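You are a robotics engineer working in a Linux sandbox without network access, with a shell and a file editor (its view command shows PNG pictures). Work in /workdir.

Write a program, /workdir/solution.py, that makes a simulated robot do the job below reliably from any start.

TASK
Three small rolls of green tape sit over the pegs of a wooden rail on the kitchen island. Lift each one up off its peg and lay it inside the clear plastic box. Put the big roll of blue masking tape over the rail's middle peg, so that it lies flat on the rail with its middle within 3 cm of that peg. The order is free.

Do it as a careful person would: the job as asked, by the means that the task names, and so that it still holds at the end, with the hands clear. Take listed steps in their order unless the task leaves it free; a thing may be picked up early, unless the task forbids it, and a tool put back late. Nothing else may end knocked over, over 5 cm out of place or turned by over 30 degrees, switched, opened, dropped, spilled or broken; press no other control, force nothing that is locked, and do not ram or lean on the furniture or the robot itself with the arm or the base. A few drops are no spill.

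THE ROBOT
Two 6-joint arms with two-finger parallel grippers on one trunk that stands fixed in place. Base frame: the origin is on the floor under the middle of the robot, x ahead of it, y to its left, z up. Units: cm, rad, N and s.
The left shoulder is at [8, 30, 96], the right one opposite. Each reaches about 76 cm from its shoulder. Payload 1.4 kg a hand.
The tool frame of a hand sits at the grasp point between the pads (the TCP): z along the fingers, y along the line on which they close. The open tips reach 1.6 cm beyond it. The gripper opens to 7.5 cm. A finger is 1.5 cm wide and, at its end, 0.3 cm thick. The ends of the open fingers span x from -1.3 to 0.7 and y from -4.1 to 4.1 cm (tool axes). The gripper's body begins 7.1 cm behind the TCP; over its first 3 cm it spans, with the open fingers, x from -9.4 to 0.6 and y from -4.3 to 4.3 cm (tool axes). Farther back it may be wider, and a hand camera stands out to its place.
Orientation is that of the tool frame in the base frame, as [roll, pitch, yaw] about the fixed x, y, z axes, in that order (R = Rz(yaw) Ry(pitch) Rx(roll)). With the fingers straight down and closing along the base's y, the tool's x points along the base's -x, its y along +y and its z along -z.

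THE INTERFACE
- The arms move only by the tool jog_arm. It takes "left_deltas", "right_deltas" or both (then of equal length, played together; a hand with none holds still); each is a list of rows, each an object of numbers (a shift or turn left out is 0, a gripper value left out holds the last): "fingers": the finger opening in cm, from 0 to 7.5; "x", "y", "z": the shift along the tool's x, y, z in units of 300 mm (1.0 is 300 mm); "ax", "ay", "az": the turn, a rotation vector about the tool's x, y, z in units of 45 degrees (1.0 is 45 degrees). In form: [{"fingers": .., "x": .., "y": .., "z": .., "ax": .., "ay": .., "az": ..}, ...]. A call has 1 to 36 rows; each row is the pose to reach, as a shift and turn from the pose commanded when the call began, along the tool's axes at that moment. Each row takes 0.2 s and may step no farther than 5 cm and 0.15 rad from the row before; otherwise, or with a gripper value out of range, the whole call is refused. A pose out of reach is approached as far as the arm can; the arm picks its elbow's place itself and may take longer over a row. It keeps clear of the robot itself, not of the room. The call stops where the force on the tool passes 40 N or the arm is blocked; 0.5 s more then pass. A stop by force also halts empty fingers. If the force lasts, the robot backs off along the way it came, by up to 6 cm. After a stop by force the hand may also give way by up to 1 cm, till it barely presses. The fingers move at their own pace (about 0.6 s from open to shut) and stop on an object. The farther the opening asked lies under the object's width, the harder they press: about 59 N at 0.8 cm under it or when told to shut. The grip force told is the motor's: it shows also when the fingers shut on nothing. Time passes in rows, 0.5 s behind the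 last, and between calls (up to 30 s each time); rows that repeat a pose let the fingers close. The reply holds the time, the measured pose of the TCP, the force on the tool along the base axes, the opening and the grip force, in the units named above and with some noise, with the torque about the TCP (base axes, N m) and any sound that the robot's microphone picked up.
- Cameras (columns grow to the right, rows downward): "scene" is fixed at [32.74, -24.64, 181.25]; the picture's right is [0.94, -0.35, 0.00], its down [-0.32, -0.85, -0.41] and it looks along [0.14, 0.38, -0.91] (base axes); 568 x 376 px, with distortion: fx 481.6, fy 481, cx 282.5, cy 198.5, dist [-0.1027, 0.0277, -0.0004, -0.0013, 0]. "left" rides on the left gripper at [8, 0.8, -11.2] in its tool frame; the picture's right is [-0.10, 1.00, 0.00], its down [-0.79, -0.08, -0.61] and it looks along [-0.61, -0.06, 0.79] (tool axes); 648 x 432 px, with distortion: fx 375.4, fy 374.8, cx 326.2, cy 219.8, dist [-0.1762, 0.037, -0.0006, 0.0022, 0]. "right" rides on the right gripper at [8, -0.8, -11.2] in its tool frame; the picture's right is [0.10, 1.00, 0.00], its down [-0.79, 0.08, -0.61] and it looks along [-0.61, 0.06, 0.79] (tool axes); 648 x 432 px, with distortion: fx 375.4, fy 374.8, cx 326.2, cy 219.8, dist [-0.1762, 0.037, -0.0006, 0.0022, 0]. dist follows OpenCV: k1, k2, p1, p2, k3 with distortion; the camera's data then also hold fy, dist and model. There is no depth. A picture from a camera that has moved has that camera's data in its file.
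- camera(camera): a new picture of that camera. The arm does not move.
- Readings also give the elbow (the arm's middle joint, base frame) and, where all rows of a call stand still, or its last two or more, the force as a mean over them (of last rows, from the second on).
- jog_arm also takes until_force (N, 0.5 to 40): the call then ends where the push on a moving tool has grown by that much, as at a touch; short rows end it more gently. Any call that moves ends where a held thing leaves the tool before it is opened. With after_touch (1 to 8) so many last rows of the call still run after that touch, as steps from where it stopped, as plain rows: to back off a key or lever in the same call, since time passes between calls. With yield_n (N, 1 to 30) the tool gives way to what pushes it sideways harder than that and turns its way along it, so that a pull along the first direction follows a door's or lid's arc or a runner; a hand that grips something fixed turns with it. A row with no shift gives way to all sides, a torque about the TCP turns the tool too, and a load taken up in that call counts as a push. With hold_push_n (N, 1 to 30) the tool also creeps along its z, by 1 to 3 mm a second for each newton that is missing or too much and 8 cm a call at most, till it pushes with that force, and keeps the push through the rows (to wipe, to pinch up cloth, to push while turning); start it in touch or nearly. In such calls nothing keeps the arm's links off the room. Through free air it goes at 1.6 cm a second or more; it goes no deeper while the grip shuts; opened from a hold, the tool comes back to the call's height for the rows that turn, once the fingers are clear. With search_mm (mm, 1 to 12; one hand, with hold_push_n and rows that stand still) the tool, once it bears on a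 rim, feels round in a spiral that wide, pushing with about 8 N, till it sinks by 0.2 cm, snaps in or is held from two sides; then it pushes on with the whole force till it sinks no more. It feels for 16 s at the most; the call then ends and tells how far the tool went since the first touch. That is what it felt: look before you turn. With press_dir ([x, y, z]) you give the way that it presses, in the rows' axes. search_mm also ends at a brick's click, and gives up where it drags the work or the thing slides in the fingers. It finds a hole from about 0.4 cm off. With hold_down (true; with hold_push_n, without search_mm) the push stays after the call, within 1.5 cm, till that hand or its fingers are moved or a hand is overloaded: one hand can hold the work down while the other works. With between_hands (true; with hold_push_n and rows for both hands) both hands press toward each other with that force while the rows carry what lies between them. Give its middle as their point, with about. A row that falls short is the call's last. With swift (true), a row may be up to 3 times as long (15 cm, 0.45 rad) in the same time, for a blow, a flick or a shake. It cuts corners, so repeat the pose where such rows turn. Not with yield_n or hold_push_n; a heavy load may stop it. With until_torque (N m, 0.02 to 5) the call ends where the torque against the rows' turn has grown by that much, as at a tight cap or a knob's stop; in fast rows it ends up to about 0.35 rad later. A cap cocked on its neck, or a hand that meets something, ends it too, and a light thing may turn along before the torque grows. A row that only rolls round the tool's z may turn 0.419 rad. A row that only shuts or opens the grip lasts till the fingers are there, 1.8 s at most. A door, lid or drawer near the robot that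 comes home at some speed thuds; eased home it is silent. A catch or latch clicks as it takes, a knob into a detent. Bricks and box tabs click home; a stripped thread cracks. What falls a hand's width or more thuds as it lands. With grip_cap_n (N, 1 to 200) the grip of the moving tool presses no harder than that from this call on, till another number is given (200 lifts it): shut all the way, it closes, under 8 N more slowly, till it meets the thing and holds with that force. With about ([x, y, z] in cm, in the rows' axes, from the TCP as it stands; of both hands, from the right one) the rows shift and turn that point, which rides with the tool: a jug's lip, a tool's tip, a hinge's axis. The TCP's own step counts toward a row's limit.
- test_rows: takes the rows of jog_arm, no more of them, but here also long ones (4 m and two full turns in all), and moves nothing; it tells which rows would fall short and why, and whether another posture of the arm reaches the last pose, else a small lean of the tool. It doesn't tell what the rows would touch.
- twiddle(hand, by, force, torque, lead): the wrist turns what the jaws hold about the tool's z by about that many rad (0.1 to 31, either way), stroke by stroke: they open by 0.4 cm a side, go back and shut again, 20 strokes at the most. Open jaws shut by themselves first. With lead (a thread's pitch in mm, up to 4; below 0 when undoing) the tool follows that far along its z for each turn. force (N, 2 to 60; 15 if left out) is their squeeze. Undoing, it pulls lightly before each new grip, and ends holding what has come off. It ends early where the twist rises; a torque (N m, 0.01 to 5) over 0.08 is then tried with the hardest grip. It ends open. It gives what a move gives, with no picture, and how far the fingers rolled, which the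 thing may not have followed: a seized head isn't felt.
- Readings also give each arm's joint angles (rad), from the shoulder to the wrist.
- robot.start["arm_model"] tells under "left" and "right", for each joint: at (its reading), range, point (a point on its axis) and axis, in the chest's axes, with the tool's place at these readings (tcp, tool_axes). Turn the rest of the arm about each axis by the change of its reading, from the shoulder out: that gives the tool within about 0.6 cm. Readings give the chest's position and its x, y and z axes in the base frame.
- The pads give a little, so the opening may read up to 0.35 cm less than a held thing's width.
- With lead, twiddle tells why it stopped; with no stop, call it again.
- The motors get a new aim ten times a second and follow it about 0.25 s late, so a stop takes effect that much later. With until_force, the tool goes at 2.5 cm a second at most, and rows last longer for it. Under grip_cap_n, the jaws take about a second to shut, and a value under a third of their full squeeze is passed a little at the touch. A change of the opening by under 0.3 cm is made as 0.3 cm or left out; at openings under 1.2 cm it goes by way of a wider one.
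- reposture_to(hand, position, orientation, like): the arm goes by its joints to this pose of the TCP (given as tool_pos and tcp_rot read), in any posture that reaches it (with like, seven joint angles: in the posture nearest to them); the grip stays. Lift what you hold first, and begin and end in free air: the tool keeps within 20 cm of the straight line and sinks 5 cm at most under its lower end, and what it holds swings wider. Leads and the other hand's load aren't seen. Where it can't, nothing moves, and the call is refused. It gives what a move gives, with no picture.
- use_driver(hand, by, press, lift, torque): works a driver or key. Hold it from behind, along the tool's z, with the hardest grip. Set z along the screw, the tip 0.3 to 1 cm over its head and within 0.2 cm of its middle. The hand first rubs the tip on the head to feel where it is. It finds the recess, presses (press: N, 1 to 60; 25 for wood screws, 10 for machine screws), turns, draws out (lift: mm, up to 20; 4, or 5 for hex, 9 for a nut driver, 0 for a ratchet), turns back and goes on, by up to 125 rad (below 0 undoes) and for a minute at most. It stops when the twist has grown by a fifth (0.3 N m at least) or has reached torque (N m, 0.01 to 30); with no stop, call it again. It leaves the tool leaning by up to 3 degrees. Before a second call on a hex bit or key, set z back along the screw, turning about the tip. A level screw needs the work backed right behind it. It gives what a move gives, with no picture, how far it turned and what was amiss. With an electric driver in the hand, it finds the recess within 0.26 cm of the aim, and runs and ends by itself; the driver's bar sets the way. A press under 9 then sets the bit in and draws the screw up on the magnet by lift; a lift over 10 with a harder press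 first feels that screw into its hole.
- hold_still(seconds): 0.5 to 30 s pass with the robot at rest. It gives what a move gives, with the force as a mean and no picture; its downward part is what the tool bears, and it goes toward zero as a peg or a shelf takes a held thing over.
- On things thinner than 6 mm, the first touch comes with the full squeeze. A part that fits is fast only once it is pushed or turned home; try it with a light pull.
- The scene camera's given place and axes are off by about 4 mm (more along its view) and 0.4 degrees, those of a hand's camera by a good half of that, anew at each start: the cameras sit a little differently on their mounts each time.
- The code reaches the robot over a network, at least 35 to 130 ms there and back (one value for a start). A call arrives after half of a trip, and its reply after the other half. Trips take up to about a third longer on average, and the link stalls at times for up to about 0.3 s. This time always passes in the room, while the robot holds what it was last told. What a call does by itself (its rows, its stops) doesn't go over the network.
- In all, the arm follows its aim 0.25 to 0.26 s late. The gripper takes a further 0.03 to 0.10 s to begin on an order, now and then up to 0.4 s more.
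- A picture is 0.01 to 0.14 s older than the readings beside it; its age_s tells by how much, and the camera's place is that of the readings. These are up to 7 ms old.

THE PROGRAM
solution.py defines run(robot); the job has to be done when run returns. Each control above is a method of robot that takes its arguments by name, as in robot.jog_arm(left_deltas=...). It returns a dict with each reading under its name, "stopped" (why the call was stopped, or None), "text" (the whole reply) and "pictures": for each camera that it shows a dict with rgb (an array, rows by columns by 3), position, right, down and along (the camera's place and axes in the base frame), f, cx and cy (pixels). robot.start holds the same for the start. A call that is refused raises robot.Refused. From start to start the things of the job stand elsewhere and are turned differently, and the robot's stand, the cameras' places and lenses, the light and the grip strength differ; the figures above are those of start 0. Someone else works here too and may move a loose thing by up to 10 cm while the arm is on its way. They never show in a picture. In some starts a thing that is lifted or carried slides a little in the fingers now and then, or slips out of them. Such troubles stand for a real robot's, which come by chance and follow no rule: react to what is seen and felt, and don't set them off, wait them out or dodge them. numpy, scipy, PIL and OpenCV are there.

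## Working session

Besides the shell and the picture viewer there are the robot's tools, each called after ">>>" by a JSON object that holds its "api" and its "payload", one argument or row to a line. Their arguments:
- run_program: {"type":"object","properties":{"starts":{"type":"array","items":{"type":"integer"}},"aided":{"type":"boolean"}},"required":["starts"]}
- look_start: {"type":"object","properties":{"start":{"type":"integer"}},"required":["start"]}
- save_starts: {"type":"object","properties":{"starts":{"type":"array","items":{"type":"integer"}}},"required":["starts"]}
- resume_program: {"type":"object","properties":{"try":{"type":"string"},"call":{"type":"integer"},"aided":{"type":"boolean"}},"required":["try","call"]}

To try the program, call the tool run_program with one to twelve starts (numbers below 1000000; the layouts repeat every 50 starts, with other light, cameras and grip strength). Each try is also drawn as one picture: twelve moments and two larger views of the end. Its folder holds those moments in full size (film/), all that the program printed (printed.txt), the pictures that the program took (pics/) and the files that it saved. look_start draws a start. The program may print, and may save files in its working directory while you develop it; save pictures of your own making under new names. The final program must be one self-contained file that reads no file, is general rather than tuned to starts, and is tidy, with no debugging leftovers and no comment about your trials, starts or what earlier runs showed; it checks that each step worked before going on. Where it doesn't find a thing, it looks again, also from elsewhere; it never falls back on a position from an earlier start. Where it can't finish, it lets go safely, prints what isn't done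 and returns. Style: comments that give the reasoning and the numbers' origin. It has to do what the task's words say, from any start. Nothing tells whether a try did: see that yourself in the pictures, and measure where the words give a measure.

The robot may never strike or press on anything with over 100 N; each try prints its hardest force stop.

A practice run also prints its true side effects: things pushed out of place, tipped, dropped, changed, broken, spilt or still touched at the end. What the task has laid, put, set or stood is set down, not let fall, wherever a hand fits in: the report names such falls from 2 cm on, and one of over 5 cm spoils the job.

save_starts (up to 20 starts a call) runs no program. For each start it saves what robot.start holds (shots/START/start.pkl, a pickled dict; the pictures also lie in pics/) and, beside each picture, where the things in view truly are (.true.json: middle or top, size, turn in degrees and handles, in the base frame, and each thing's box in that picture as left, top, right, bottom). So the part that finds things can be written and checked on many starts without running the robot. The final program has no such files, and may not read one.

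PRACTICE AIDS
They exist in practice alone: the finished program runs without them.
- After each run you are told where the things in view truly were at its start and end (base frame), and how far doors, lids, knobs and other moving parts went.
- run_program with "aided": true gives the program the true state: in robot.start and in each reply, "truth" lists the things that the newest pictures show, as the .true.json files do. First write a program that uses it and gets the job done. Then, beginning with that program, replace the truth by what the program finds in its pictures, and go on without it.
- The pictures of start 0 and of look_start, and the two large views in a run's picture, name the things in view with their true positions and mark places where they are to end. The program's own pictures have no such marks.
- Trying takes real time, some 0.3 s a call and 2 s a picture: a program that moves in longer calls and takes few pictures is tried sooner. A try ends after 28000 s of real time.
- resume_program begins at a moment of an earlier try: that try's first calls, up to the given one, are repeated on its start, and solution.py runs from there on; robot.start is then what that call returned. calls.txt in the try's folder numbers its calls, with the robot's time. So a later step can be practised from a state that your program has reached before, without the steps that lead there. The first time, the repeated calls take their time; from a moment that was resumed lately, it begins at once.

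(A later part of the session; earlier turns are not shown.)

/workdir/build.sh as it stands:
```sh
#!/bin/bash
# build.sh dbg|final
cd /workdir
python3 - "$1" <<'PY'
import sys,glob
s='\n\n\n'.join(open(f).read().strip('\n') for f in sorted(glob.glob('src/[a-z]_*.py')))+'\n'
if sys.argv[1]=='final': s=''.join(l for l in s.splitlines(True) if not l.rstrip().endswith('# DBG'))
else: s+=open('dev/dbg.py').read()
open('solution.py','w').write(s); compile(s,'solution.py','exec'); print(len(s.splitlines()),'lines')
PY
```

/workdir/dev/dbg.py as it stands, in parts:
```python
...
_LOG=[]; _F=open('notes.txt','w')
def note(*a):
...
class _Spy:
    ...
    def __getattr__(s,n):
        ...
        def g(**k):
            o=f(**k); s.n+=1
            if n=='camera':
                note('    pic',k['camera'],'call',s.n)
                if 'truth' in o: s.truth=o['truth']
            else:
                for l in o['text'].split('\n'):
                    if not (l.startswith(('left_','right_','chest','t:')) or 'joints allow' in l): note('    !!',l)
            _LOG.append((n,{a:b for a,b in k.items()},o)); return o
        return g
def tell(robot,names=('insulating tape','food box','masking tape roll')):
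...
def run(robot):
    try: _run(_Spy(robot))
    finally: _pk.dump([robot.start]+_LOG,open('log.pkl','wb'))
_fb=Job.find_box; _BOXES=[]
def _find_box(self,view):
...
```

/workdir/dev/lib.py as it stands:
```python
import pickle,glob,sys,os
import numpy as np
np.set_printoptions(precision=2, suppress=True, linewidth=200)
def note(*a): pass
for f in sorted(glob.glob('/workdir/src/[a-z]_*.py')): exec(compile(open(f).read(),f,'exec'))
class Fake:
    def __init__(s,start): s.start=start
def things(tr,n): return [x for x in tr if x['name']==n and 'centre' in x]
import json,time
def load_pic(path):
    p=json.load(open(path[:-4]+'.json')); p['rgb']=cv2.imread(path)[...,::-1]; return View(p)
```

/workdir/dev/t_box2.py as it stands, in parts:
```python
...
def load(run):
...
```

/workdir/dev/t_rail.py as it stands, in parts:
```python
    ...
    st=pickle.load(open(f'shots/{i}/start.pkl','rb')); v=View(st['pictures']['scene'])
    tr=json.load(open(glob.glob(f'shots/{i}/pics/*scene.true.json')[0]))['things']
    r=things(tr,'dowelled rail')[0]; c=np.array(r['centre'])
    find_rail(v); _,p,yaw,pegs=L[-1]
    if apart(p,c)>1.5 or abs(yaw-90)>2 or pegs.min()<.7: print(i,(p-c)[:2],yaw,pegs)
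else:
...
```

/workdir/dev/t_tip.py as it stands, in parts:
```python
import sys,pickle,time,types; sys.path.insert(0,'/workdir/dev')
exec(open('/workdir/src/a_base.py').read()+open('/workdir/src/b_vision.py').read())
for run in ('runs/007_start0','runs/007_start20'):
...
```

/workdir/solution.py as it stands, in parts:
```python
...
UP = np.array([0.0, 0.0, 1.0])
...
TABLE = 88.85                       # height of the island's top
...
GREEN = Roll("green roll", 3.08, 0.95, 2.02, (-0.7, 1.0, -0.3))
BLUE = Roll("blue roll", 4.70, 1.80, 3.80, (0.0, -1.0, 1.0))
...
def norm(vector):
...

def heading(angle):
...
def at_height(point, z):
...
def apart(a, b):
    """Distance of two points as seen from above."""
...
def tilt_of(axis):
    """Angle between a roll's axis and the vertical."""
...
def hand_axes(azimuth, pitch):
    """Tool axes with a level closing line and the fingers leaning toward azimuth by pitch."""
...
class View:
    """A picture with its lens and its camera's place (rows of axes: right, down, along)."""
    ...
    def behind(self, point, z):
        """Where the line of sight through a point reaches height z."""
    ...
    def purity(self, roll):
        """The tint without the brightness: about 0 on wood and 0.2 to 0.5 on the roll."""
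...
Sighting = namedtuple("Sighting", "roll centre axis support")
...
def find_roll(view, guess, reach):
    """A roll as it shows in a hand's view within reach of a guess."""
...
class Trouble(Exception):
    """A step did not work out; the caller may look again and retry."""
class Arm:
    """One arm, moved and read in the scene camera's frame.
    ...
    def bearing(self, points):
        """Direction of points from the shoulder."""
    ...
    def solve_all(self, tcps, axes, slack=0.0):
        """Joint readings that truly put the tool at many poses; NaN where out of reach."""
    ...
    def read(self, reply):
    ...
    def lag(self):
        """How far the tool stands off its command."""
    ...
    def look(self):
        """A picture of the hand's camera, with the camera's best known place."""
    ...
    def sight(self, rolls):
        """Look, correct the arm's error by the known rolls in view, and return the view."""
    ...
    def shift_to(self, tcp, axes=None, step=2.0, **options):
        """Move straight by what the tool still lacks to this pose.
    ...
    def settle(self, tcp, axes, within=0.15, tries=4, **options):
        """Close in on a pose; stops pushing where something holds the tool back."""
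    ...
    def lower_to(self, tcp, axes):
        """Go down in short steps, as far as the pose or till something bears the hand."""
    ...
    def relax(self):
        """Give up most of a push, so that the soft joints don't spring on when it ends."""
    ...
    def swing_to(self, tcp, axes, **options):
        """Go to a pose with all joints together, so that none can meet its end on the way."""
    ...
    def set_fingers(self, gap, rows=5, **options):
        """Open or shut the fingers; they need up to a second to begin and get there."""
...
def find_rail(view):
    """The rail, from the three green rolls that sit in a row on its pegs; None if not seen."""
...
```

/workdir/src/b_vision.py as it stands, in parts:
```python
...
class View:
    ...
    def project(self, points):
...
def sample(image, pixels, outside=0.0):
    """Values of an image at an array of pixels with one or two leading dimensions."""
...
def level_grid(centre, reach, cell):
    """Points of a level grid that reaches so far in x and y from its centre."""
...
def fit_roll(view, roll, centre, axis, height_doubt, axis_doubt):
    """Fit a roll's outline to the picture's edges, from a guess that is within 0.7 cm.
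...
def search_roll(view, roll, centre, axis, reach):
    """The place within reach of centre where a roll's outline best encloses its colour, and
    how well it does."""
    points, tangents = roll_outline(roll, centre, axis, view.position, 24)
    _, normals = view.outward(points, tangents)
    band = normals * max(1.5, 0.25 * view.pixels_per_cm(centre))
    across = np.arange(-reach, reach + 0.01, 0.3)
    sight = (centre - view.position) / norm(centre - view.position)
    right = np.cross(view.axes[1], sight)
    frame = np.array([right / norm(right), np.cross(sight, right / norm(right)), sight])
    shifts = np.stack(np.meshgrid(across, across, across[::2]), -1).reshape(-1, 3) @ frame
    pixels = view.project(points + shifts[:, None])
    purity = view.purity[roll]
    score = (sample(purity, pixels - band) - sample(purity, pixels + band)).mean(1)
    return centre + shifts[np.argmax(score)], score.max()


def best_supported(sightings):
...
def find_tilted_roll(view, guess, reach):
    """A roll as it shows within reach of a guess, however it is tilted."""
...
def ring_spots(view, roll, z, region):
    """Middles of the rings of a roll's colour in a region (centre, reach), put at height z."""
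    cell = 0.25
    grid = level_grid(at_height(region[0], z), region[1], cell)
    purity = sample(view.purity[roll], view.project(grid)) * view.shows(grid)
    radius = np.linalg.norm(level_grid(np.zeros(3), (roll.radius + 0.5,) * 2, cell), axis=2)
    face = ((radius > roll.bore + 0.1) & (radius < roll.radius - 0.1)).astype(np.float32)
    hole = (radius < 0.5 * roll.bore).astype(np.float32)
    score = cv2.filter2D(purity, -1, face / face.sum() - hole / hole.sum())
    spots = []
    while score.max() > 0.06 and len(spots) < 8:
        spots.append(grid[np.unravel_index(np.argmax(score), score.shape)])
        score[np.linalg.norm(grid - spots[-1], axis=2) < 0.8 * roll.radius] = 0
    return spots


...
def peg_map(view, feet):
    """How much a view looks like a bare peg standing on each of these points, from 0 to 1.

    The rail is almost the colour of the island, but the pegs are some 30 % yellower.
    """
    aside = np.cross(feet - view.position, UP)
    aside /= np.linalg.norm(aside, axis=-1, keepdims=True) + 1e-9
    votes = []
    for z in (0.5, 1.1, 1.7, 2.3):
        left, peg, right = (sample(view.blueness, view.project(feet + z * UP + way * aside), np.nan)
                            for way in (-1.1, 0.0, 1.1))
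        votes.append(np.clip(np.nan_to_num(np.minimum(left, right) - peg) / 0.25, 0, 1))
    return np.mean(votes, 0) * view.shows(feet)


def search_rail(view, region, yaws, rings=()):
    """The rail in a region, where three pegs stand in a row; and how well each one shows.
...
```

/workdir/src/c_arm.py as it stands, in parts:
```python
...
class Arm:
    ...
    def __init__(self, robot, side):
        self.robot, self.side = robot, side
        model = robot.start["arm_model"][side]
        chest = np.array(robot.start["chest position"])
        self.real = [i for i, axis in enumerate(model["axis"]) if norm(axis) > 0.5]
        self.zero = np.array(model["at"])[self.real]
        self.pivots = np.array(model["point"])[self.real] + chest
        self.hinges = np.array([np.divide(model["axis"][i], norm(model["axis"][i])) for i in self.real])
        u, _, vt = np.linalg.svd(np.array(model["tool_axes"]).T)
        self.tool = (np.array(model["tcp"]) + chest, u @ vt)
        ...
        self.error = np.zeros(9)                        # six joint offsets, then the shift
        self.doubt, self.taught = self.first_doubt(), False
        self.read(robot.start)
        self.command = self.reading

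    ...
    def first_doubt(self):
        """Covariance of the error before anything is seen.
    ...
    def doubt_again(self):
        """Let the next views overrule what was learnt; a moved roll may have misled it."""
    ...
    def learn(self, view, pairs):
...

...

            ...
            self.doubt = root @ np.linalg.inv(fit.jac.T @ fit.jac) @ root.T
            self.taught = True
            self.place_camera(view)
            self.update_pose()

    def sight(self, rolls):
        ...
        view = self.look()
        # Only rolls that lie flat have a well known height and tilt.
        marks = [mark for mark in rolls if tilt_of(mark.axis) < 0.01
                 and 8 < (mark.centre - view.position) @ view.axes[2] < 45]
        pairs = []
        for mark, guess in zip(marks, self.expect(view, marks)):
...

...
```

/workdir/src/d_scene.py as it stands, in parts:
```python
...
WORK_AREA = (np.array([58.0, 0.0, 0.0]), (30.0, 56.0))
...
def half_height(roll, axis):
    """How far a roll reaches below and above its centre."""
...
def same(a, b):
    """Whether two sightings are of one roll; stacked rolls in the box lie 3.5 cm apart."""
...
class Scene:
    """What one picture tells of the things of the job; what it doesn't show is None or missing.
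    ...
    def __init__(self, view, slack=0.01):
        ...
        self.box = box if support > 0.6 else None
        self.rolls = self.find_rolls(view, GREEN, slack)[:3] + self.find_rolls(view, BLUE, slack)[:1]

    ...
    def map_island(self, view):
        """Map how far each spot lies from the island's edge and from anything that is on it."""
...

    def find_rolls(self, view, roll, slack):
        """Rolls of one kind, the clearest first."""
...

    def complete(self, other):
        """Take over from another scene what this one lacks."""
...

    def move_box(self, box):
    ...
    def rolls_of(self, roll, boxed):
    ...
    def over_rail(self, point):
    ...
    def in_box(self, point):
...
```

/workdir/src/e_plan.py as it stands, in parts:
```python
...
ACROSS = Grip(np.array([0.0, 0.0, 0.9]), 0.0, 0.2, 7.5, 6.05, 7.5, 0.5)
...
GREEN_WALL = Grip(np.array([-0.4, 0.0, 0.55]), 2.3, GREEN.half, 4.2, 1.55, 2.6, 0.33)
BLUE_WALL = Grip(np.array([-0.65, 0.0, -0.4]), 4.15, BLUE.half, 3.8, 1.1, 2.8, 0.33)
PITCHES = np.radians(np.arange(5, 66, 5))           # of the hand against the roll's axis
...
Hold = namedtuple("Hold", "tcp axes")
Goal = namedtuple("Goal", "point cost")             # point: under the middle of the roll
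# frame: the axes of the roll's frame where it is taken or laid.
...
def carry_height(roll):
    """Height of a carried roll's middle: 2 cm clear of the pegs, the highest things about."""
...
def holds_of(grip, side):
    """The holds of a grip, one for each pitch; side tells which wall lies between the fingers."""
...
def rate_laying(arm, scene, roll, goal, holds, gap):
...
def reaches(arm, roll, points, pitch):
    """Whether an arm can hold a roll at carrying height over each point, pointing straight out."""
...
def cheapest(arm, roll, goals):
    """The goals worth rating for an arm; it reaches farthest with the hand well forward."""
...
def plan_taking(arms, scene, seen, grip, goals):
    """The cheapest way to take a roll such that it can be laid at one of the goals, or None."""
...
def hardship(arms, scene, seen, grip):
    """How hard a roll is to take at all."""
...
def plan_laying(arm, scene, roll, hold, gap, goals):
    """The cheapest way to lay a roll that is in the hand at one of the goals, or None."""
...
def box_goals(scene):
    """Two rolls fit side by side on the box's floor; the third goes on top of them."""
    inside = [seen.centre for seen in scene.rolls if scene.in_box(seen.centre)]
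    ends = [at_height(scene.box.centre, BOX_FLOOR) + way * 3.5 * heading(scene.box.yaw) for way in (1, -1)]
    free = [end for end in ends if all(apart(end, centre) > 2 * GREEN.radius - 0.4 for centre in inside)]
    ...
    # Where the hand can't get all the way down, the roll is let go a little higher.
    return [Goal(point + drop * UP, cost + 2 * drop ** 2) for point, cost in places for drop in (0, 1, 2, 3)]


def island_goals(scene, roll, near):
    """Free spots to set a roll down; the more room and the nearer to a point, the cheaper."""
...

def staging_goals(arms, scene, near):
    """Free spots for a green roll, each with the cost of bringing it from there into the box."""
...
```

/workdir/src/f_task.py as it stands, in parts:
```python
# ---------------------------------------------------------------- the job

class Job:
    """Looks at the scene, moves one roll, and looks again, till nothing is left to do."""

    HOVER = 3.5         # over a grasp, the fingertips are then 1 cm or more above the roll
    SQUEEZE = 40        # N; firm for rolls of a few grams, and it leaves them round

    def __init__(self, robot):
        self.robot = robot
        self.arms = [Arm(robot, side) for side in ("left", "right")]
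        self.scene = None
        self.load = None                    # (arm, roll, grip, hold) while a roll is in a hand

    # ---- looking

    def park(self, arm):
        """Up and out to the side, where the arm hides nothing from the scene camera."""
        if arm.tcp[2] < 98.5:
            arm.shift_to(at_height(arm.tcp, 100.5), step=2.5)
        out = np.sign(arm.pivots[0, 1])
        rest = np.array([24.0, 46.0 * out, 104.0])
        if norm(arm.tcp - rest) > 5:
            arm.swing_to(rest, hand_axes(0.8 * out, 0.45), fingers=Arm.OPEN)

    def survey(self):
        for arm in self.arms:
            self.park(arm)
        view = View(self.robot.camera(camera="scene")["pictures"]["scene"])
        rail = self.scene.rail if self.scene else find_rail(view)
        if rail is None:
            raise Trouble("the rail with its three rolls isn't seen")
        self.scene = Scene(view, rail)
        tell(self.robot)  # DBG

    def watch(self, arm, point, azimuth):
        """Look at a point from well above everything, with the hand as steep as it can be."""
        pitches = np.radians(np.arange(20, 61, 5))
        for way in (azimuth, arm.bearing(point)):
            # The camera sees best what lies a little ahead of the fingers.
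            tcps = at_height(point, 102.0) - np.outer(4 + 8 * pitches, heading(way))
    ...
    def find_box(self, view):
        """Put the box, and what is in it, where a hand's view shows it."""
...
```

```bash
cd /workdir && sed -i 's/self.find_rolls(view, GREEN, slack)\[:3\]/self.find_rolls(view, GREEN, slack)/' src/d_scene.py && python3 - <<'E'
e=open('src/e_plan.py').read()
old=e[e.index('def staging_goals('):]
new='''def staging_goals(arms, scene, seen, grip, goals):
    """Free spots for a roll, each with the cost of bringing it on, by a grip, to the goals."""
    stages = island_goals(scene, seen.roll, seen.centre)
    spots = np.array([stage.point for stage in stages]).reshape(-1, 3)
    onward = np.full(len(stages), np.inf)
    for arm in arms:
        laying = np.min([np.full(len(PITCHES), np.inf)]
                        + [rate_laying(arm, scene, seen.roll, goal, holds_of(grip, side), grip.release)[0]
                           for goal in cheapest(arm, seen.roll, goals)[:6] for side in (1, -1)], 0)
        # 1.5 cm farther out, so that a roll which lands a little off is still within reach.
        farther = spots + 1.5 * heading(arm.bearing(spots))
        for pitch, cost in zip(PITCHES, laying + (PITCHES - grip.pitch) ** 2):
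            if np.isfinite(cost):
                onward = np.where(reaches(arm, seen.roll, farther, pitch), np.minimum(onward, cost), onward)
    return [Goal(stage.point, stage.cost + cost) for stage, cost in zip(stages, onward) if np.isfinite(cost)]
'''
e=e.replace(old,new)
e=e.replace("for drop in (0, 1, 2, 3)]","for drop in (0, 1, 2, 3)]")
e=e.replace('''    inside = [seen.centre for seen in scene.rolls if scene.in_box(seen.centre)]
''','''    inside = [seen.centre for seen in scene.rolls_of(GREEN, boxed=True)]
''')
open('src/e_plan.py','w').write(e)

open('src/f_task.py','w').write('''# ---------------------------------------------------------------- the job

class Job:
    """Looks at the scene, moves one roll, and looks again, till nothing is left to do."""

    HOVER = 3.5         # over a grasp, the fingertips are then 1 cm or more above the roll
    SQUEEZE = 40        # N; firm for rolls of a few grams, and it leaves them round

    def __init__(self, robot):
        self.robot = robot
        self.arms = [Arm(robot, side) for side in ("left", "right")]
        self.scene = None
        self.load = None                    # a Load while a roll is in a hand
        self.laid = 0                       # green rolls that were let go inside the box

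    # ---- looking

    @staticmethod
    def park(arm):
        """Up and out to the side, where the arm hides nothing from the scene camera."""
        if arm.tcp[2] < 98.5:
            arm.shift_to(at_height(arm.tcp, 100.5), step=2.5)
        out = np.sign(arm.pivots[0, 1])
        rest = np.array([24.0, 46.0 * out, 104.0])
        if norm(arm.tcp - rest) > 5:
            arm.swing_to(rest, hand_axes(0.8 * out, 0.45), fingers=Arm.OPEN)
        # Folded up, the arm is within 4 mm of its command, so more than that was lost in a stop.
        if norm(arm.lag()) > 0.7:
            arm.command = arm.reading

    def overview(self):
        return View(self.robot.camera(camera="scene")["pictures"]["scene"])

    def watch(self, arm, point, azimuth, height=102.0, steepest=20):
        """Look at a point from well above everything, with the hand as steep as it can be."""
        pitches = np.radians(np.arange(steepest, 61, 5))
        for way in (azimuth, arm.bearing(point)):
            # The camera sees best what lies a little ahead of the fingers.
            ahead = (0.5 + pitches) * (height - 94.0)
            tcps, axes = at_height(point, height) - np.outer(ahead, heading(way)), hand_axes(way, pitches)
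            fit = np.flatnonzero(~np.isnan(arm.solve_all(tcps, axes)[:, 0]))
            if len(fit):
                arm.swing_to(tcps[fit[0]], axes[fit[0]], fingers=Arm.OPEN)
                return arm.sight(self.scene.rolls)
        raise Trouble("no place to look from is within reach")

    def missing(self):
        """Names of the things of the job that aren't accounted for."""
        scene = self.scene
        # The top roll in the box can hide one under it, so those laid there count as well.
        greens = len(scene.rolls_of(GREEN, False)) + max(len(scene.rolls_of(GREEN, True)), self.laid)
        seen = {"the rail": scene.rail, "the box": scene.box, "a green roll": greens >= 3,
                "the blue roll": any(seen.roll is BLUE for seen in scene.rolls)}
        return [name for name, found in seen.items() if not found]

    def survey(self):
        """Find the things with the scene camera; seek what it misses with the hands' cameras."""
        for arm in self.arms:
            self.park(arm)
        view = self.overview()
        self.scene = Scene(view)
        tell(self.robot)  # DBG
        for arm in self.arms:
            for y in (40.0, 20.0, 0.0):
                if self.missing():
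                    note("MISSING", self.missing())  # DBG
                    point = np.array([56.0, y * np.sign(arm.pivots[0, 1]), TABLE])
                    self.scene.complete(Scene(self.watch(arm, point, arm.bearing(point), 114.0, 5), 1.0))
            self.park(arm)
        if self.scene.rail is None:
            raise Trouble("the rail isn't seen")
        self.scene.map_island(view)

    @staticmethod
    def confirm(view, guess, reach):
        """A roll as a hand's view shows it near a guess; one that is nearly flat is flat."""
        seen = find_roll(view, guess, reach)
        if seen.support < 0.7:
            seen = best_supported([seen, find_tilted_roll(view, guess, reach)])
        note("   confirm", seen.centre, seen.centre - guess.centre, seen.axis[:2], seen.support)  # DBG
        if seen.support < 0.55:
            raise Trouble(f"the {guess.roll.name} isn't where it was expected")
        return seen._replace(axis=UP) if tilt_of(seen.axis) < 0.09 else seen

    def follow_box(self, view, reach):
        """Put the box, and what is in it, where a hand's view shows it."""
        old = self.scene.box
        box, support = find_box(view, old, reach)
        note("   box seen", box.centre - old.centre, np.degrees(box.yaw - old.yaw), support)  # DBG
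        # A box that was moved far can still match with one side; that gives about 0.5.
        if support < (0.5 if apart(box.centre, old.centre) < 1.0 else 0.7):
            raise Trouble("the box isn't where it was expected")
        self.scene.move_box(box)

    def follow_rail(self, view):
        """Put the rail where a hand's view shows its pegs; the blue roll may hide one."""
        old = self.scene.rail
        rail, pegs = search_rail(view, (old.centre, (3.0, 3.0)), old.yaw + np.linspace(-0.2, 0.2, 11))
        note("   rail seen", rail.centre - old.centre, np.degrees(rail.yaw - old.yaw), pegs)  # DBG
        if np.median(pegs) < 0.5:
            raise Trouble("the rail isn't where it was expected")
        self.scene.rail = rail

    # ---- taking

    def take(self, target, grip, goals, plan):
        """Take a roll, by the plan's arm, and lift it."""
        arm = plan.arm
        view = self.watch(arm, target.centre, np.arctan2(*plan.frame[1::-1, 0]))
        seen = self.confirm(view, target, 2.4)
        # What the arm can reach is only known now that its error is.
        plan = plan_taking([arm], self.scene, target._replace(axis=seen.axis), grip, goals)
        if plan is None:
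            raise Trouble(f"the {target.roll.name} is out of this hand's reach")
        note("TAKE", arm.side, target.roll.name, target.centre, "cost", plan.cost, "hold", plan.hold.tcp, "pitch", np.degrees(np.arccos(-plan.hold.axes[2, 2])), "az", np.degrees(np.arctan2(*plan.frame[1::-1, 0])), "goal", plan.goal.point)  # DBG
        axes, offset = plan.frame @ plan.hold.axes, plan.frame @ plan.hold.tcp
        lift = (carry_height(seen.roll) - seen.centre[2]) * UP
        arm.swing_to(seen.centre + offset + lift, axes, fingers=grip.opening, grip_cap_n=self.SQUEEZE)
        for _ in range(3):
            arm.settle(seen.centre + offset + self.HOVER * UP, axes, within=0.25, tries=2)
            seen = self.confirm(arm.sight(self.scene.rolls), seen, 1.5)
            if apart(seen.centre + offset, arm.tcp) < 0.35:
                break
        arm.lower_to(seen.centre + offset, axes)
        # The joints' play shifts the hand as it comes down, and a finger may nudge the roll. But
        # the roll is now seen nearly edge on, so only a clear fit is trusted.
        closer = find_roll(arm.look(), seen, 1.2)
        note("   closer", closer.centre - seen.centre, closer.axis[:2], closer.support)  # DBG
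        if closer.support < 0.35:
            raise Trouble(f"the {seen.roll.name} is gone from between the fingers")
        seen = closer if closer.support > 0.75 else seen
        arm.settle(seen.centre + offset, axes, within=0.25, tries=2)
        miss = arm.tcp - seen.centre - offset
        note("   grasp miss", miss @ plan.frame)  # DBG
        if miss[2] > 0.7 or norm(miss) > 1.0:
            raise Trouble("the fingers don't get down round the roll")
        arm.set_fingers(0.0, rows=7)
        if abs(arm.gap - grip.width) > 0.6:
            arm.set_fingers(grip.opening)
            raise Trouble("the fingers didn't close on the roll as they should")
        self.scene.rolls = [other for other in self.scene.rolls if other is not target]
        self.load = Load(arm, seen.roll, grip, plan.hold)
        top = arm.tcp + lift
        arm.shift_to(top, step=1.0)
        self.check_grip()
        arm.settle(top, axes, within=0.6, tries=2)
        self.check_hold(arm.look())
        if arm.tcp[2] < top[2] - 1.5:
            arm.lower_to(top - lift, axes)
            self.let_go(top[2])
            raise Trouble(f"the {seen.roll.name} doesn't come up")

    def check_grip(self):
        """Fingers that have closed well past the roll's width are empty."""
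        if self.load.arm.gap < 0.7 * self.load.grip.width:
            self.load = None
            raise Trouble("the roll has slipped out of the fingers")

    def check_hold(self, view):
        """See how the roll sits in the fingers now; it may have slid since it was last seen."""
        self.check_grip()
        arm, roll, _, hold = self.load
        frame = arm.axes @ hold.axes.T
        guess = Sighting(roll, arm.tcp - frame @ hold.tcp, frame[:, 2], 0.0)
        seen = find_roll(view, guess, 1.8)
        if seen.support < 0.7:
            seen = best_supported([seen, find_tilted_roll(view, guess, 1.8)])
        note("   hold", (seen.centre - guess.centre) @ frame, (seen.axis @ frame)[:2], seen.support, "gap", arm.gap)  # DBG
        if seen.support > 0.6:
            forward = np.cross(arm.axes[:, 1], seen.axis)
            forward /= norm(forward)
            frame = np.column_stack([forward, np.cross(seen.axis, forward), seen.axis])
            self.load = self.load._replace(hold=Hold((arm.tcp - seen.centre) @ frame, frame.T @ arm.axes))

    # ---- laying

    def choose(self, goals):
        arm, roll, grip, hold = self.load
        plan = plan_laying(arm, self.scene, roll, hold, grip.release, goals)
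        if plan is None:
            raise Trouble(f"the {roll.name} can't be laid from this hold")
        note("LAY", plan.goal.point, "cost", plan.cost, "tilt", np.degrees(tilt_of(plan.frame[:, 2])), "az", np.degrees(np.arctan2(*plan.frame[1::-1, 0])))  # DBG
        return plan

    def aim(self, plan):
        """The tool's place and axes that lay the load by a plan, and its place when over that."""
        _, roll, _, hold = self.load
        tcp = plan.goal.point + half_height(roll, plan.frame[:, 2]) * UP + plan.frame @ hold.tcp
        return tcp, plan.frame @ hold.axes, tcp + (carry_height(roll) - roll.half - plan.goal.point[2]) * UP

    def carry(self, plan, back=0.0):
        """Bring the load over its goal, or to a place farther back, and look from there."""
        arm = self.load.arm
        _, axes, over = self.aim(plan)
        arm.swing_to(over + back * (UP / 4 - at_height(plan.frame[:, 0], 0)), axes)
        self.check_grip()
        view = arm.sight(self.scene.rolls)
        self.check_hold(view)
        return view

    def set_down(self, plan, leeway):
        """Lower the load onto its goal and let go, unless it stops over leeway (cm) too high."""
        arm = self.load.arm
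        tcp, axes, over = self.aim(plan)
        arm.settle(over, axes, within=0.3, tries=2)
        # Aiming a little too low makes sure of the touch; the soft joints press with 1 or 2 N.
        arm.lower_to(tcp - 0.3 * UP, axes)
        self.check_grip()
        note("   lay miss", (arm.tcp - tcp) @ plan.frame, "lag", arm.lag())  # DBG
        if arm.tcp[2] - tcp[2] > leeway:
            arm.relax()
            arm.shift_to(over, step=1.0)
            raise Trouble("something is in the way under the roll")
        self.let_go(over[2] + 0.5)

    def let_go(self, height):
        """Open the fingers no farther than needed, and draw them up to a height."""
        arm, _, grip, _ = self.load
        arm.relax()
        arm.look()  # DBG
        arm.set_fingers(max(grip.release, min(arm.gap + 1.0, Arm.OPEN)))
        self.load = None
        arm.shift_to(at_height(arm.tcp, height), step=1.0)

    def lay_on_island(self, goals):
        plan = self.choose(goals)
        self.carry(plan)
        self.set_down(plan, 1.2)

    def lay_in_box(self, goals):
        # From right above, the box's near side is out of the picture.
        self.follow_box(self.carry(self.choose(goals), back=4.0), 2.5)
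        plan, old = self.choose(box_goals(self.scene)), self.scene.box
        self.follow_box(self.carry(plan), 0.8)
        # A roll that comes down on another one is still well under the rim.
        self.set_down(plan._replace(goal=Goal(self.scene.box.carry(plan.goal.point, old), 0.0)), 2.2)
        self.laid += 1

    def lay_on_rail(self, goals):
        plan = self.choose(goals)
        self.follow_rail(self.carry(plan))
        self.set_down(plan._replace(goal=Goal(self.scene.rail.centre, 0.0)), 1.2)

    def unload(self):
        """Set a roll that is still in a hand down on a spot that is seen to be free now."""
        self.check_grip()
        arm, roll, _, _ = self.load
        view = self.overview()
        fresh = Scene(view)
        fresh.rolls = [seen for seen in fresh.rolls if apart(view.behind(seen.centre, arm.tcp[2]), arm.tcp) > 7]
        fresh.complete(self.scene)          # the arm hides some things
        fresh.map_island(view)
        self.scene = fresh
        self.lay_on_island(island_goals(fresh, roll, arm.tcp))

    # ---- the steps

    def loose_rings(self):
        """The blue roll, unless it is seen flat on the rail and near the middle peg.

        Within 2 cm, which leaves 1 cm for the camera's error, it can't be resting on a peg.
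        """
        return [seen for seen in self.scene.rolls if seen.roll is BLUE
                and (apart(seen.centre, self.scene.rail.centre) > 2 or tilt_of(seen.axis) > 0.09)]

    def moves(self):
        """The moves that would bring the job on, the best first: roll, grip, goals, way to lay."""
        scene, arms = self.scene, self.arms
        greens = scene.rolls_of(GREEN, boxed=False) if scene.box else []
        pegged = [seen for seen in greens if scene.over_rail(seen.centre)]
        lying = [seen for seen in greens if not scene.over_rail(seen.centre)]
        for seen in lying:
            yield seen, GREEN_WALL, box_goals(scene), self.lay_in_box
        # The easiest first: each roll that is gone makes room for the fingers at the next.
        for seen in sorted(pegged, key=lambda seen: hardship(arms, scene, seen, ACROSS)) + lying:
            goals = staging_goals(arms, scene, seen, GREEN_WALL, box_goals(scene))
            yield seen, ACROSS, goals, self.lay_on_island
            if not scene.over_rail(seen.centre):
                yield seen, GREEN_WALL, goals, self.lay_on_island
        goals = [Goal(scene.rail.centre, 0.0)]
        if not any(scene.over_rail(seen.centre) for seen in scene.rolls_of(GREEN, boxed=False)):
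            for seen in self.loose_rings():
                yield seen, BLUE_WALL, goals, self.lay_on_rail
                yield seen, BLUE_WALL, staging_goals(arms, scene, seen, BLUE_WALL, goals), self.lay_on_island

    def step(self):
        """Make one move; returns False if there is none that can be made."""
        for target, grip, goals, lay in self.moves():
            plan = plan_taking(self.arms, self.scene, target, grip, goals)
            if plan:
                self.take(target, grip, goals, plan)
                lay(goals)
                return True
        return False

    def undone(self):
        """What the last survey shows to be left of the job."""
        if self.scene is None or self.scene.rail is None:
            return ["the rail isn't found"]
        left = [f"{name} isn't found" for name in self.missing()]
        left += ["a green roll isn't in the box"] * len(self.scene.rolls_of(GREEN, boxed=False))
        return left + ["the blue roll isn't on the middle peg"] * len(self.loose_rings())

    def give_up(self):
        """Lower what is still held till it rests, let go, and take both hands clear."""
        if self.load:
            arm = self.load.arm
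            arm.lower_to(at_height(arm.tcp, TABLE + 1), arm.axes)
            self.let_go(101.0)
        self.survey()


def run(robot):
    job = Job(robot)
    # The job takes seven moves; the other rounds are for slips and for things that were moved.
    for _ in range(24):
        try:
            if job.load:
                job.unload()
            job.survey()
            if not job.step():
                break
        except (Trouble, robot.Refused) as trouble:
            note("TROUBLE", trouble)  # DBG
            print(f"Looking again: {trouble}.")
            for arm in job.arms:
                arm.doubt_again()
    else:
        try:
            job.give_up()
        except (Trouble, robot.Refused) as trouble:
            print(f"Stopping: {trouble}.")
    undone = job.undone()
    print("Not done: " + "; ".join(undone) + "." if undone else "Done.")
''')
e=open('src/e_plan.py').read()
e=e.replace('''Goal = namedtuple("Goal"''','''Load = namedtuple("Load", "arm roll grip hold")
Goal = namedtuple("Goal"''')
open('src/e_plan.py','w').write(e)

g=open('dev/dbg.py').read()
g=g[:g.index('_fb=Job.find_box')]
g=g.replace("finally: _pk.dump([robot.start]+_LOG,open('log.pkl','wb'))","finally: _pk.dump([(v.position,v.axes,n,c) for v,n,c in _VIEWS],open('views.pkl','wb'))")
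g=g.replace("            _LOG.append((n,{a:b for a,b in k.items()},o)); return o","            return o")
g+='''_VIEWS=[]; _look=Arm.look; _JOB=[]; _init=Job.__init__
def _i(self,r): _init(self,r); _JOB.append(self)
Job.__init__=_i
def _l(self):
    v=_look(self); s=_JOB[-1].scene
    _VIEWS.append((v,self.robot.n,dict(side=self.side,tcp=self.tcp,axes=self.axes,rail=s.rail and tuple(s.rail),box=s.box and tuple(s.box),rolls=[(x.roll.name,x.centre,x.axis) for x in s.rolls])))
    if len(_VIEWS)>1: o=_VIEWS[-2][0]; o.rgb=o.tint=o.purity=o.blueness=o.dark=None
    return v
Arm.look=_l
'''
open('dev/dbg.py','w').write(g)
E
./build.sh dbg; cat dev/t_plan.py; python3 -m pyflakes solution.py 2>&1 | head
```

```text
1565 lines
exec(open('/workdir/dev/lib.py').read())
import time
def lay(p,sc,roll,grip):
    q=plan_laying(p.arm,sc,roll,p.hold,grip.release,[p.goal])
    return '%s%d/%d'%(p.arm.side[0],round(np.degrees(np.arccos(-p.hold.axes[2,2]))),round(np.degrees(tilt_of(q.frame[:,2]))))
for i in range(int(sys.argv[1]),50,int(sys.argv[2])):
    t0=time.time()
    st=pickle.load(open(f'shots/{i}/start.pkl','rb')); v=View(st['pictures']['scene']); sc=Scene(v,find_rail(v)); A=[Arm(Fake(st),h) for h in('left','right')]
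    o=[]
    def pop(s): sc.rolls=[x for x in sc.rolls if x is not s]
    for k in range(3):
        bg=box_goals(sc)
        P=[(plan_taking(A,sc,s,ACROSS,staging_goals(A,sc,s.centre)),s) for s in sorted([s for s in sc.rolls if s.roll is GREEN and sc.over_rail(s.centre)],key=lambda s:hardship(A,sc,s,ACROSS))[:1]]
        P=[x for x in P if x[0]]
        if not P: o.append('NO PEG PLAN'); break
        p,s=min(P,key=lambda x:x[0].cost); pop(s); t=Sighting(GREEN,p.goal.point+.95*UP,UP,1); sc.rolls.append(t)
        q=plan_taking(A,sc,t,GREEN_WALL,bg)
        if not q: o.append('NO BOX PLAN'); break
        o.append('%s%.1f>%s,%.1f%s'%(p.arm.side[0],p.cost,lay(q,sc,GREEN,GREEN_WALL),q.cost,'!%d'%q.goal.cost if q.goal.cost else '')); pop(t); sc.rolls.append(Sighting(GREEN,at_height(q.goal.point,90.15),UP,1))
    b=[s for s in sc.rolls if s.roll is BLUE][0]
    p=plan_taking(A,sc,b,BLUE_WALL,[Goal(sc.rail.centre,0)])
    if i in (2,6,10) or '!' in ''.join(o) or 'NO' in ''.join(o) or not p or max(float(x.split(',')[1]) for x in o)>1.2 or max(float(x[1:4]) for x in o)>3: print(i,*o,'|','%.1f'%p.cost if p else 'NO RING PLAN','%.0fs'%(time.time()-t0),flush=True)
python3.13: No module named pyflakes
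```

```bash
cd /workdir && python3 - <<'E'
c=open('src/c_arm.py').read()
c=c.replace("        self.doubt, self.taught = self.first_doubt(), False\n","        self.doubt = self.first_doubt()\n").replace("            self.taught = True\n","")
c=c.replace('''        # Only rolls that lie flat have a well known height and tilt.
        marks = [mark for mark in rolls if tilt_of(mark.axis) < 0.01
                 and 8 < (mark.centre - view.position) @ view.axes[2] < 45]
''','''        # Only rolls that lie flat, and not in a stack, have a well known height and tilt.
        marks = [mark for mark in rolls if tilt_of(mark.axis) < 0.01
                 and sum(apart(mark.centre, other.centre) < 5.5 for other in rolls) == 1
                 and 8 < (mark.centre - view.position) @ view.axes[2] < 45]
''')
open('src/c_arm.py','w').write(c)
t=open('dev/t_plan.py').read()
t=t.replace("sc=Scene(v,find_rail(v));","sc=Scene(v); sc.map_island(v); assert len(sc.rolls)==4 and sc.box and all(tilt_of(s.axis)==0 for s in sc.rolls),i;").replace("staging_goals(A,sc,s.centre)","staging_goals(A,sc,s,GREEN_WALL,bg)")
open('dev/t_plan.py','w').write(t)
E
./build.sh dbg; export OMP_NUM_THREADS=1; python3 dev/t_plan.py 0 2 > out/a.txt 2>&1 & python3 dev/t_plan.py 1 2; wait; cat out/a.txt
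```

```text
1565 lines
0 l1.1>l35/0,0.7 l1.8>l25/10,1.3 l0.8>l35/0,0.1 | 0.2 32s
Traceback (most recent call last):
  File "/workdir/dev/t_plan.py", line 8, in <module>
    st=pickle.load(open(f'shots/{i}/start.pkl','rb')); v=View(st['pictures']['scene']); sc=Scene(v); sc.map_island(v); assert len(sc.rolls)==4 and sc.box and all(tilt_of(s.axis)==0 for s in sc.rolls),i; A=[Arm(Fake(st),h) for h in('left','right')]
                                                                                                                              ^^^^^^^^^^^^^^^^^^^^^^^^^^^^^^^^^^^^^^^^^^^^^^^^^^^^^^^^^^^^^^^^^^^^^^^^^
AssertionError: 2Traceback (most recent call last):
  File "/workdir/dev/t_plan.py", line 8, in <module>
    st=pickle.load(open(f'shots/{i}/start.pkl','rb')); v=View(st['pictures']['scene']); sc=Scene(v); sc.map_island(v); assert len(sc.rolls)==4 and sc.box and all(tilt_of(s.axis)==0 for s in sc.rolls),i; A=[Arm(Fake(st),h) for h in('left','right')]
                                                                                                                              ^^^^^^^^^^^^^^^^^^^^^^^^^^^^^^^^^^^^^^^^^^^^^^^^^^^^^^^^^^^^^^^^^^^^^^^^^
AssertionError: 1
```

```bash
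cd /workdir && cat > dev/t_scene.py <<'E'
exec(open('/workdir/dev/lib.py').read())
L=[]
def note(*a): L.append(a)
for i in range(int(sys.argv[1]),60,2):
    L.clear(); t0=time.time()
    st=pickle.load(open(f'shots/{i}/start.pkl','rb')); v=View(st['pictures']['scene']); sc=Scene(v)
    if not(len(sc.rolls)==4 and sc.box and sc.rail and all(tilt_of(s.axis)==0 for s in sc.rolls)) or min(s.support for s in sc.rolls)<.7:
        print(i,'%.1fs'%(time.time()-t0),bool(sc.box),bool(sc.rail),len(sc.rolls),*['%s %s t%d %.2f;'%(l[1][0],l[2].round(),np.degrees(tilt_of(l[3])),l[4]) for l in L[1:] if l[4]>.4 and not (l[4]>.7 and tilt_of(l[3])==0)],'n',len(L)-1)
E
export OMP_NUM_THREADS=1; python3 dev/t_scene.py 0 > out/a.txt 2>&1 & python3 dev/t_scene.py 1; wait; cat out/a.txt
```

```text
Still running in the background as job /tmp/bash_jobs.1000/0f61741aaf93 (pid 3637).
```

```bash
cd /workdir && cat /tmp/bash_jobs.1000/0f61741aaf93/stdout | cut -c1-250; cat out/a.txt | cut -c1-250; kill -- -$(cat /tmp/bash_jobs.1000/0f61741aaf93/pid)
```

```text
(no output)
```

```bash
cd /workdir && python3 - <<'E'
b=open('src/b_vision.py').read()
old=b[b.index("    radius = np.linalg.norm(level_grid(np.zeros(3), (roll.radius + 0.5,)"):b.index("    spots = []")]
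new='''    radius = np.linalg.norm(level_grid(np.zeros(3), (roll.radius + 3,) * 2, cell), axis=2)
    face = (radius > roll.bore + 0.1) & (radius < roll.radius - 0.1)
    # A ring has another colour inside it and round it, unlike a mark on the blue floor.
    hole, around = radius < 0.5 * roll.bore, np.abs(radius - roll.radius - 2.5) < 0.5
    template = face / face.sum() - 0.7 * hole / hole.sum() - 0.7 * around / around.sum()
    score = cv2.filter2D(purity, -1, template)
'''
b=b.replace(old,new)
b=b.replace("    across = np.arange(-reach, reach + 0.01, 0.3)\n","    across = np.arange(-reach, reach + 0.01, 0.3)\n")
b=b.replace("np.meshgrid(across, across, across[::2]), -1).reshape(-1, 3) @ frame","np.meshgrid(across, across, along), -1).reshape(-1, 3) @ frame")
b=b.replace("    sight = (centre - view.position) / norm(centre - view.position)\n    right =","    # The distance shows only in the size, which a far camera can't tell.\n    along = across[::2] if norm(centre - view.position) < 50 else [0.0]\n    sight = (centre - view.position) / norm(centre - view.position)\n    right =")
open('src/b_vision.py','w').write(b)
d=open('src/d_scene.py').read()
old=d[d.index('    def find_rolls(self'):d.index('    def complete(')]
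new='''    def find_rolls(self, view, roll, count, slack):
        """Up to count rolls of one kind, the clearest first."""
        fits = []
        for spot in ring_spots(view, roll, TABLE + 2 * roll.half, WORK_AREA):
            # The spot is the middle of the top face; a first rest tells what the roll lies on.
            guess = self.rest(view, Sighting(roll, spot - roll.half * UP, UP, 0.0))
            centre = view.behind(spot, guess.centre[2] + roll.half) - roll.half * UP
            fits.append(fit_roll(view, roll, centre, UP, slack, 0.1 * slack)._replace(axis=UP))
        # In the box the rolls hide parts of each other; elsewhere a poor fit hints at a tilt.
        found = []
        for seen in sorted(fits, key=lambda seen: -seen.support):
            need = 0.35 if self.in_box(seen.centre) else 0.7
            if seen.support < need and len(found) < count and not self.in_box(seen.centre):
                tilted = find_tilted_roll(view, seen, 3.0)
                seen, need = tilted if tilted.support > seen.support + 0.15 else seen, 0.55
            seen = self.rest(view, seen)
            note("  roll", roll.name, seen.centre, seen.axis, seen.support)  # DBG
            if seen.support > need and not any(same(seen, other) for other in found):
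                found.append(seen)
        return sorted(found, key=lambda seen: -seen.support)[:count]

'''
d=d.replace(old,new).replace("self.find_rolls(view, GREEN, slack) + self.find_rolls(view, BLUE, slack)[:1]","self.find_rolls(view, GREEN, 3, slack) + self.find_rolls(view, BLUE, 1, slack)")
open('src/d_scene.py','w').write(d)
E
export OMP_NUM_THREADS=1; timeout 400 python3 -u dev/t_scene.py 0 > out/a.txt 2>&1 & timeout 400 python3 -u dev/t_scene.py 1 | cut -c1-250; wait; cut -c1-250 out/a.txt
```

```text
(no output)
```

```bash
cd /workdir && export OMP_NUM_THREADS=1; cat > dev/t_sc2.py <<'E'
exec(open('/workdir/dev/lib.py').read())
def note(*a): print(*[('%.2f'%x if isinstance(x,float) else x) for x in a]) if not a[0].strip()=='roll' or a[-1]>.25 else 0
for f in sys.argv[1:]:
    t0=time.time(); print(f); Scene(load_pic(f)); print('%.1fs'%(time.time()-t0))
E
python3 dev/t_sc2.py runs/012_start21/pics/{198,236,263}_scene.png; ./build.sh dbg;  timeout 500 python3 -u dev/t_plan.py 0 4 > out/a.txt 2>&1 & timeout 500 python3 -u dev/t_plan.py 2 4; wait; cat out/a.txt
```

```text
runs/012_start21/pics/198_scene.png
  rail [62.75 15.25 92.6 ] 90.00 [0.89 0.9  0.87] box [45.89 -0.94 94.7 ] 63.05 1.00
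  roll green roll [51.64 14.04 89.8 ] [0. 0. 1.] 0.93
  roll green roll [44.62 -4.09 90.15] [0. 0. 1.] 0.93
  roll green roll [47.83  2.52 90.15] [0. 0. 1.] 0.91
  roll blue roll [48.95 26.94 90.65] [0. 0. 1.] 1.00
1.1s
runs/012_start21/pics/236_scene.png
  rail [62.75 15.25 92.6 ] 90.00 [0.9  0.91 0.86] box [45.94 -0.99 94.7 ] 62.53 0.99
  roll green roll [47.   -0.91 90.15] [0. 0. 1.] 0.91
  roll green roll [44.68 -4.16 90.15] [0. 0. 1.] 0.75
  roll green roll [47.88  2.47 90.15] [0. 0. 1.] 0.74
  roll blue roll [48.95 26.94 90.65] [0. 0. 1.] 1.00
1.0s
runs/012_start21/pics/263_scene.png
  rail [62.75 15.25 92.6 ] 90.00 [0.87 0.81 0.86] box [45.94 -0.99 94.7 ] 62.67 0.97
  roll green roll [47.   -0.91 90.15] [0. 0. 1.] 0.89
  roll green roll [47.88  2.48 90.15] [0. 0. 1.] 0.74
  roll green roll [44.68 -4.16 90.15] [0. 0. 1.] 0.72
  roll blue roll [63.6 15.4 94.4] [0. 0. 1.] 1.00
1.0s
1571 lines
2 l2.1>l35/10,1.2 l3.3>l20/20,1.6 r2.8>r30/0,0.0 | 1.1 15s
6 l2.7>l35/10,1.9 l3.6>l25/20,2.7 l3.5>l40/0,0.3 | 0.4 14s
10 l1.6>r30/0,0.6 l2.0>r15/10,0.8 r0.6>r30/0,0.2 | 0.3 8s
18 l2.5>l40/10,1.9 r2.8>r30/0,0.5 l1.8>l45/0,0.3 | 0.8 14s
46 NO PEG PLAN | 0.0 1s
0 l1.1>l35/0,0.7 l1.8>l25/10,1.3 l0.8>l35/0,0.1 | 0.2 13s
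```

```bash
cd /workdir && export OMP_NUM_THREADS=1; cat > /tmp/t.py <<'E'
exec(open('/workdir/dev/lib.py').read())
st=pickle.load(open(f'shots/46/start.pkl','rb')); v=View(st['pictures']['scene']); sc=Scene(v); sc.map_island(v);A=[Arm(Fake(st),h) for h in('left','right')]
print(sc.rail,sc.box,[s.centre for s in sc.rolls]); print(len(island_goals(sc,GREEN,sc.rolls[0].centre)), len(staging_goals(A,sc,sc.rolls[0],GREEN_WALL,box_goals(sc))))
print([hardship(A,sc,s,ACROSS) for s in sc.rolls])
tr=json.load(open(glob.glob(f'shots/46/pics/*scene.true.json')[0]))['things']; print([(x['name'],x['centre']) for x in tr if 'centre' in x])
E
python3 /tmp/t.py
```

```text
Place(centre=array([39.5, 51.5, 92.6]), yaw=np.float64(1.8849555921538759)) Place(centre=array([55.1,  9.8, 94.7]), yaw=np.float64(1.5237435240106003)) [array([67.58, 38.8 , 89.8 ]), array([67.64, 22.12, 89.8 ]), array([67.62, 30.45, 89.8 ]), array([53.46, 28.42, 90.65])]
57 28
[np.float64(2.41595006587353), np.float64(inf), np.float64(inf), np.float64(0.0)]
[('insulating tape', [67.0, 37.9, 93.5]), ('insulating tape', [67.0, 21.9, 93.5]), ('insulating tape', [67.0, 29.9, 93.5]), ('masking tape roll', [53.5, 28.4, 90.6]), ('dowelled rail', [67.0, 29.9, 90.7]), ('food box', [55.1, 9.8, 91.8]), ('dowel 2', [67.0, 29.9, 93.8]), ('dowel 3', [67.0, 21.9, 93.8]), ('dowel 1', [67.0, 37.9, 93.8]), ('soft-face mallet', [55.5, -6.6, 90.6])]
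```

```bash
cd /workdir && export OMP_NUM_THREADS=1; cat > /tmp/t.py <<'E'
exec(open('/workdir/dev/lib.py').read())
st=pickle.load(open(f'shots/46/start.pkl','rb')); v=View(st['pictures']['scene']); sc=Scene(v)
im=v.rgb[...,::-1].astype(np.uint8).copy()
for k in (-1,0,1): cv2.circle(im,tuple(v.project(sc.rail.centre+8*k*heading(sc.rail.yaw)).astype(int).tolist()),6,(0,0,255),1)
cv2.imwrite('out/m.png',im)
E
python3 /tmp/t.py
```

```text
(no output)
```

View /workdir/out/m.png

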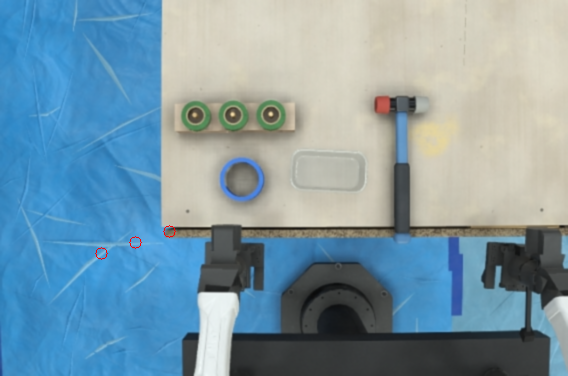

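```bash
cd /workdir && export OMP_NUM_THREADS=1; python3 - <<'E'
b=open('src/b_vision.py').read()
b=b.replace('''    aside = np.cross(feet - view.position, UP)
''','''    wood = np.where((view.purity[BLUE] > 0.08) | (view.dark > 0.5), np.nan, view.blueness)
    aside = np.cross(feet - view.position, UP)
''').replace("(sample(view.blueness, view.project(feet + z * UP + way * aside), np.nan)","(sample(wood, view.project(feet + z * UP + way * aside), np.nan)")
open('src/b_vision.py','w').write(b)
t=open('dev/t_scene.py').read()
t=t.replace("    if not(len","    tr=json.load(open(glob.glob(f'shots/{i}/pics/*scene.true.json')[0]))['things']\n    for n,pl in (('dowelled rail',sc.rail),('food box',sc.box)):\n        if pl and apart(pl.centre,np.array(things(tr,n)[0]['centre']))>1.7: print(i,'WRONG',n,pl)\n    if not(len")
open('dev/t_scene.py','w').write(t)
E
timeout 400 python3 -u dev/t_scene.py 0 > out/a.txt 2>&1 & timeout 400 python3 -u dev/t_scene.py 1 | cut -c1-250; wait; cut -c1-250 out/a.txt; python3 dev/t_sc2.py runs/012_start21/pics/263_scene.png | head -2; ./build.sh dbg
```

```text
runs/012_start21/pics/263_scene.png
  rail [62.75 15.25 92.6 ] 90.00 [0.87 0.81 0.86] box [45.94 -0.99 94.7 ] 62.67 0.97
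1572 lines
```

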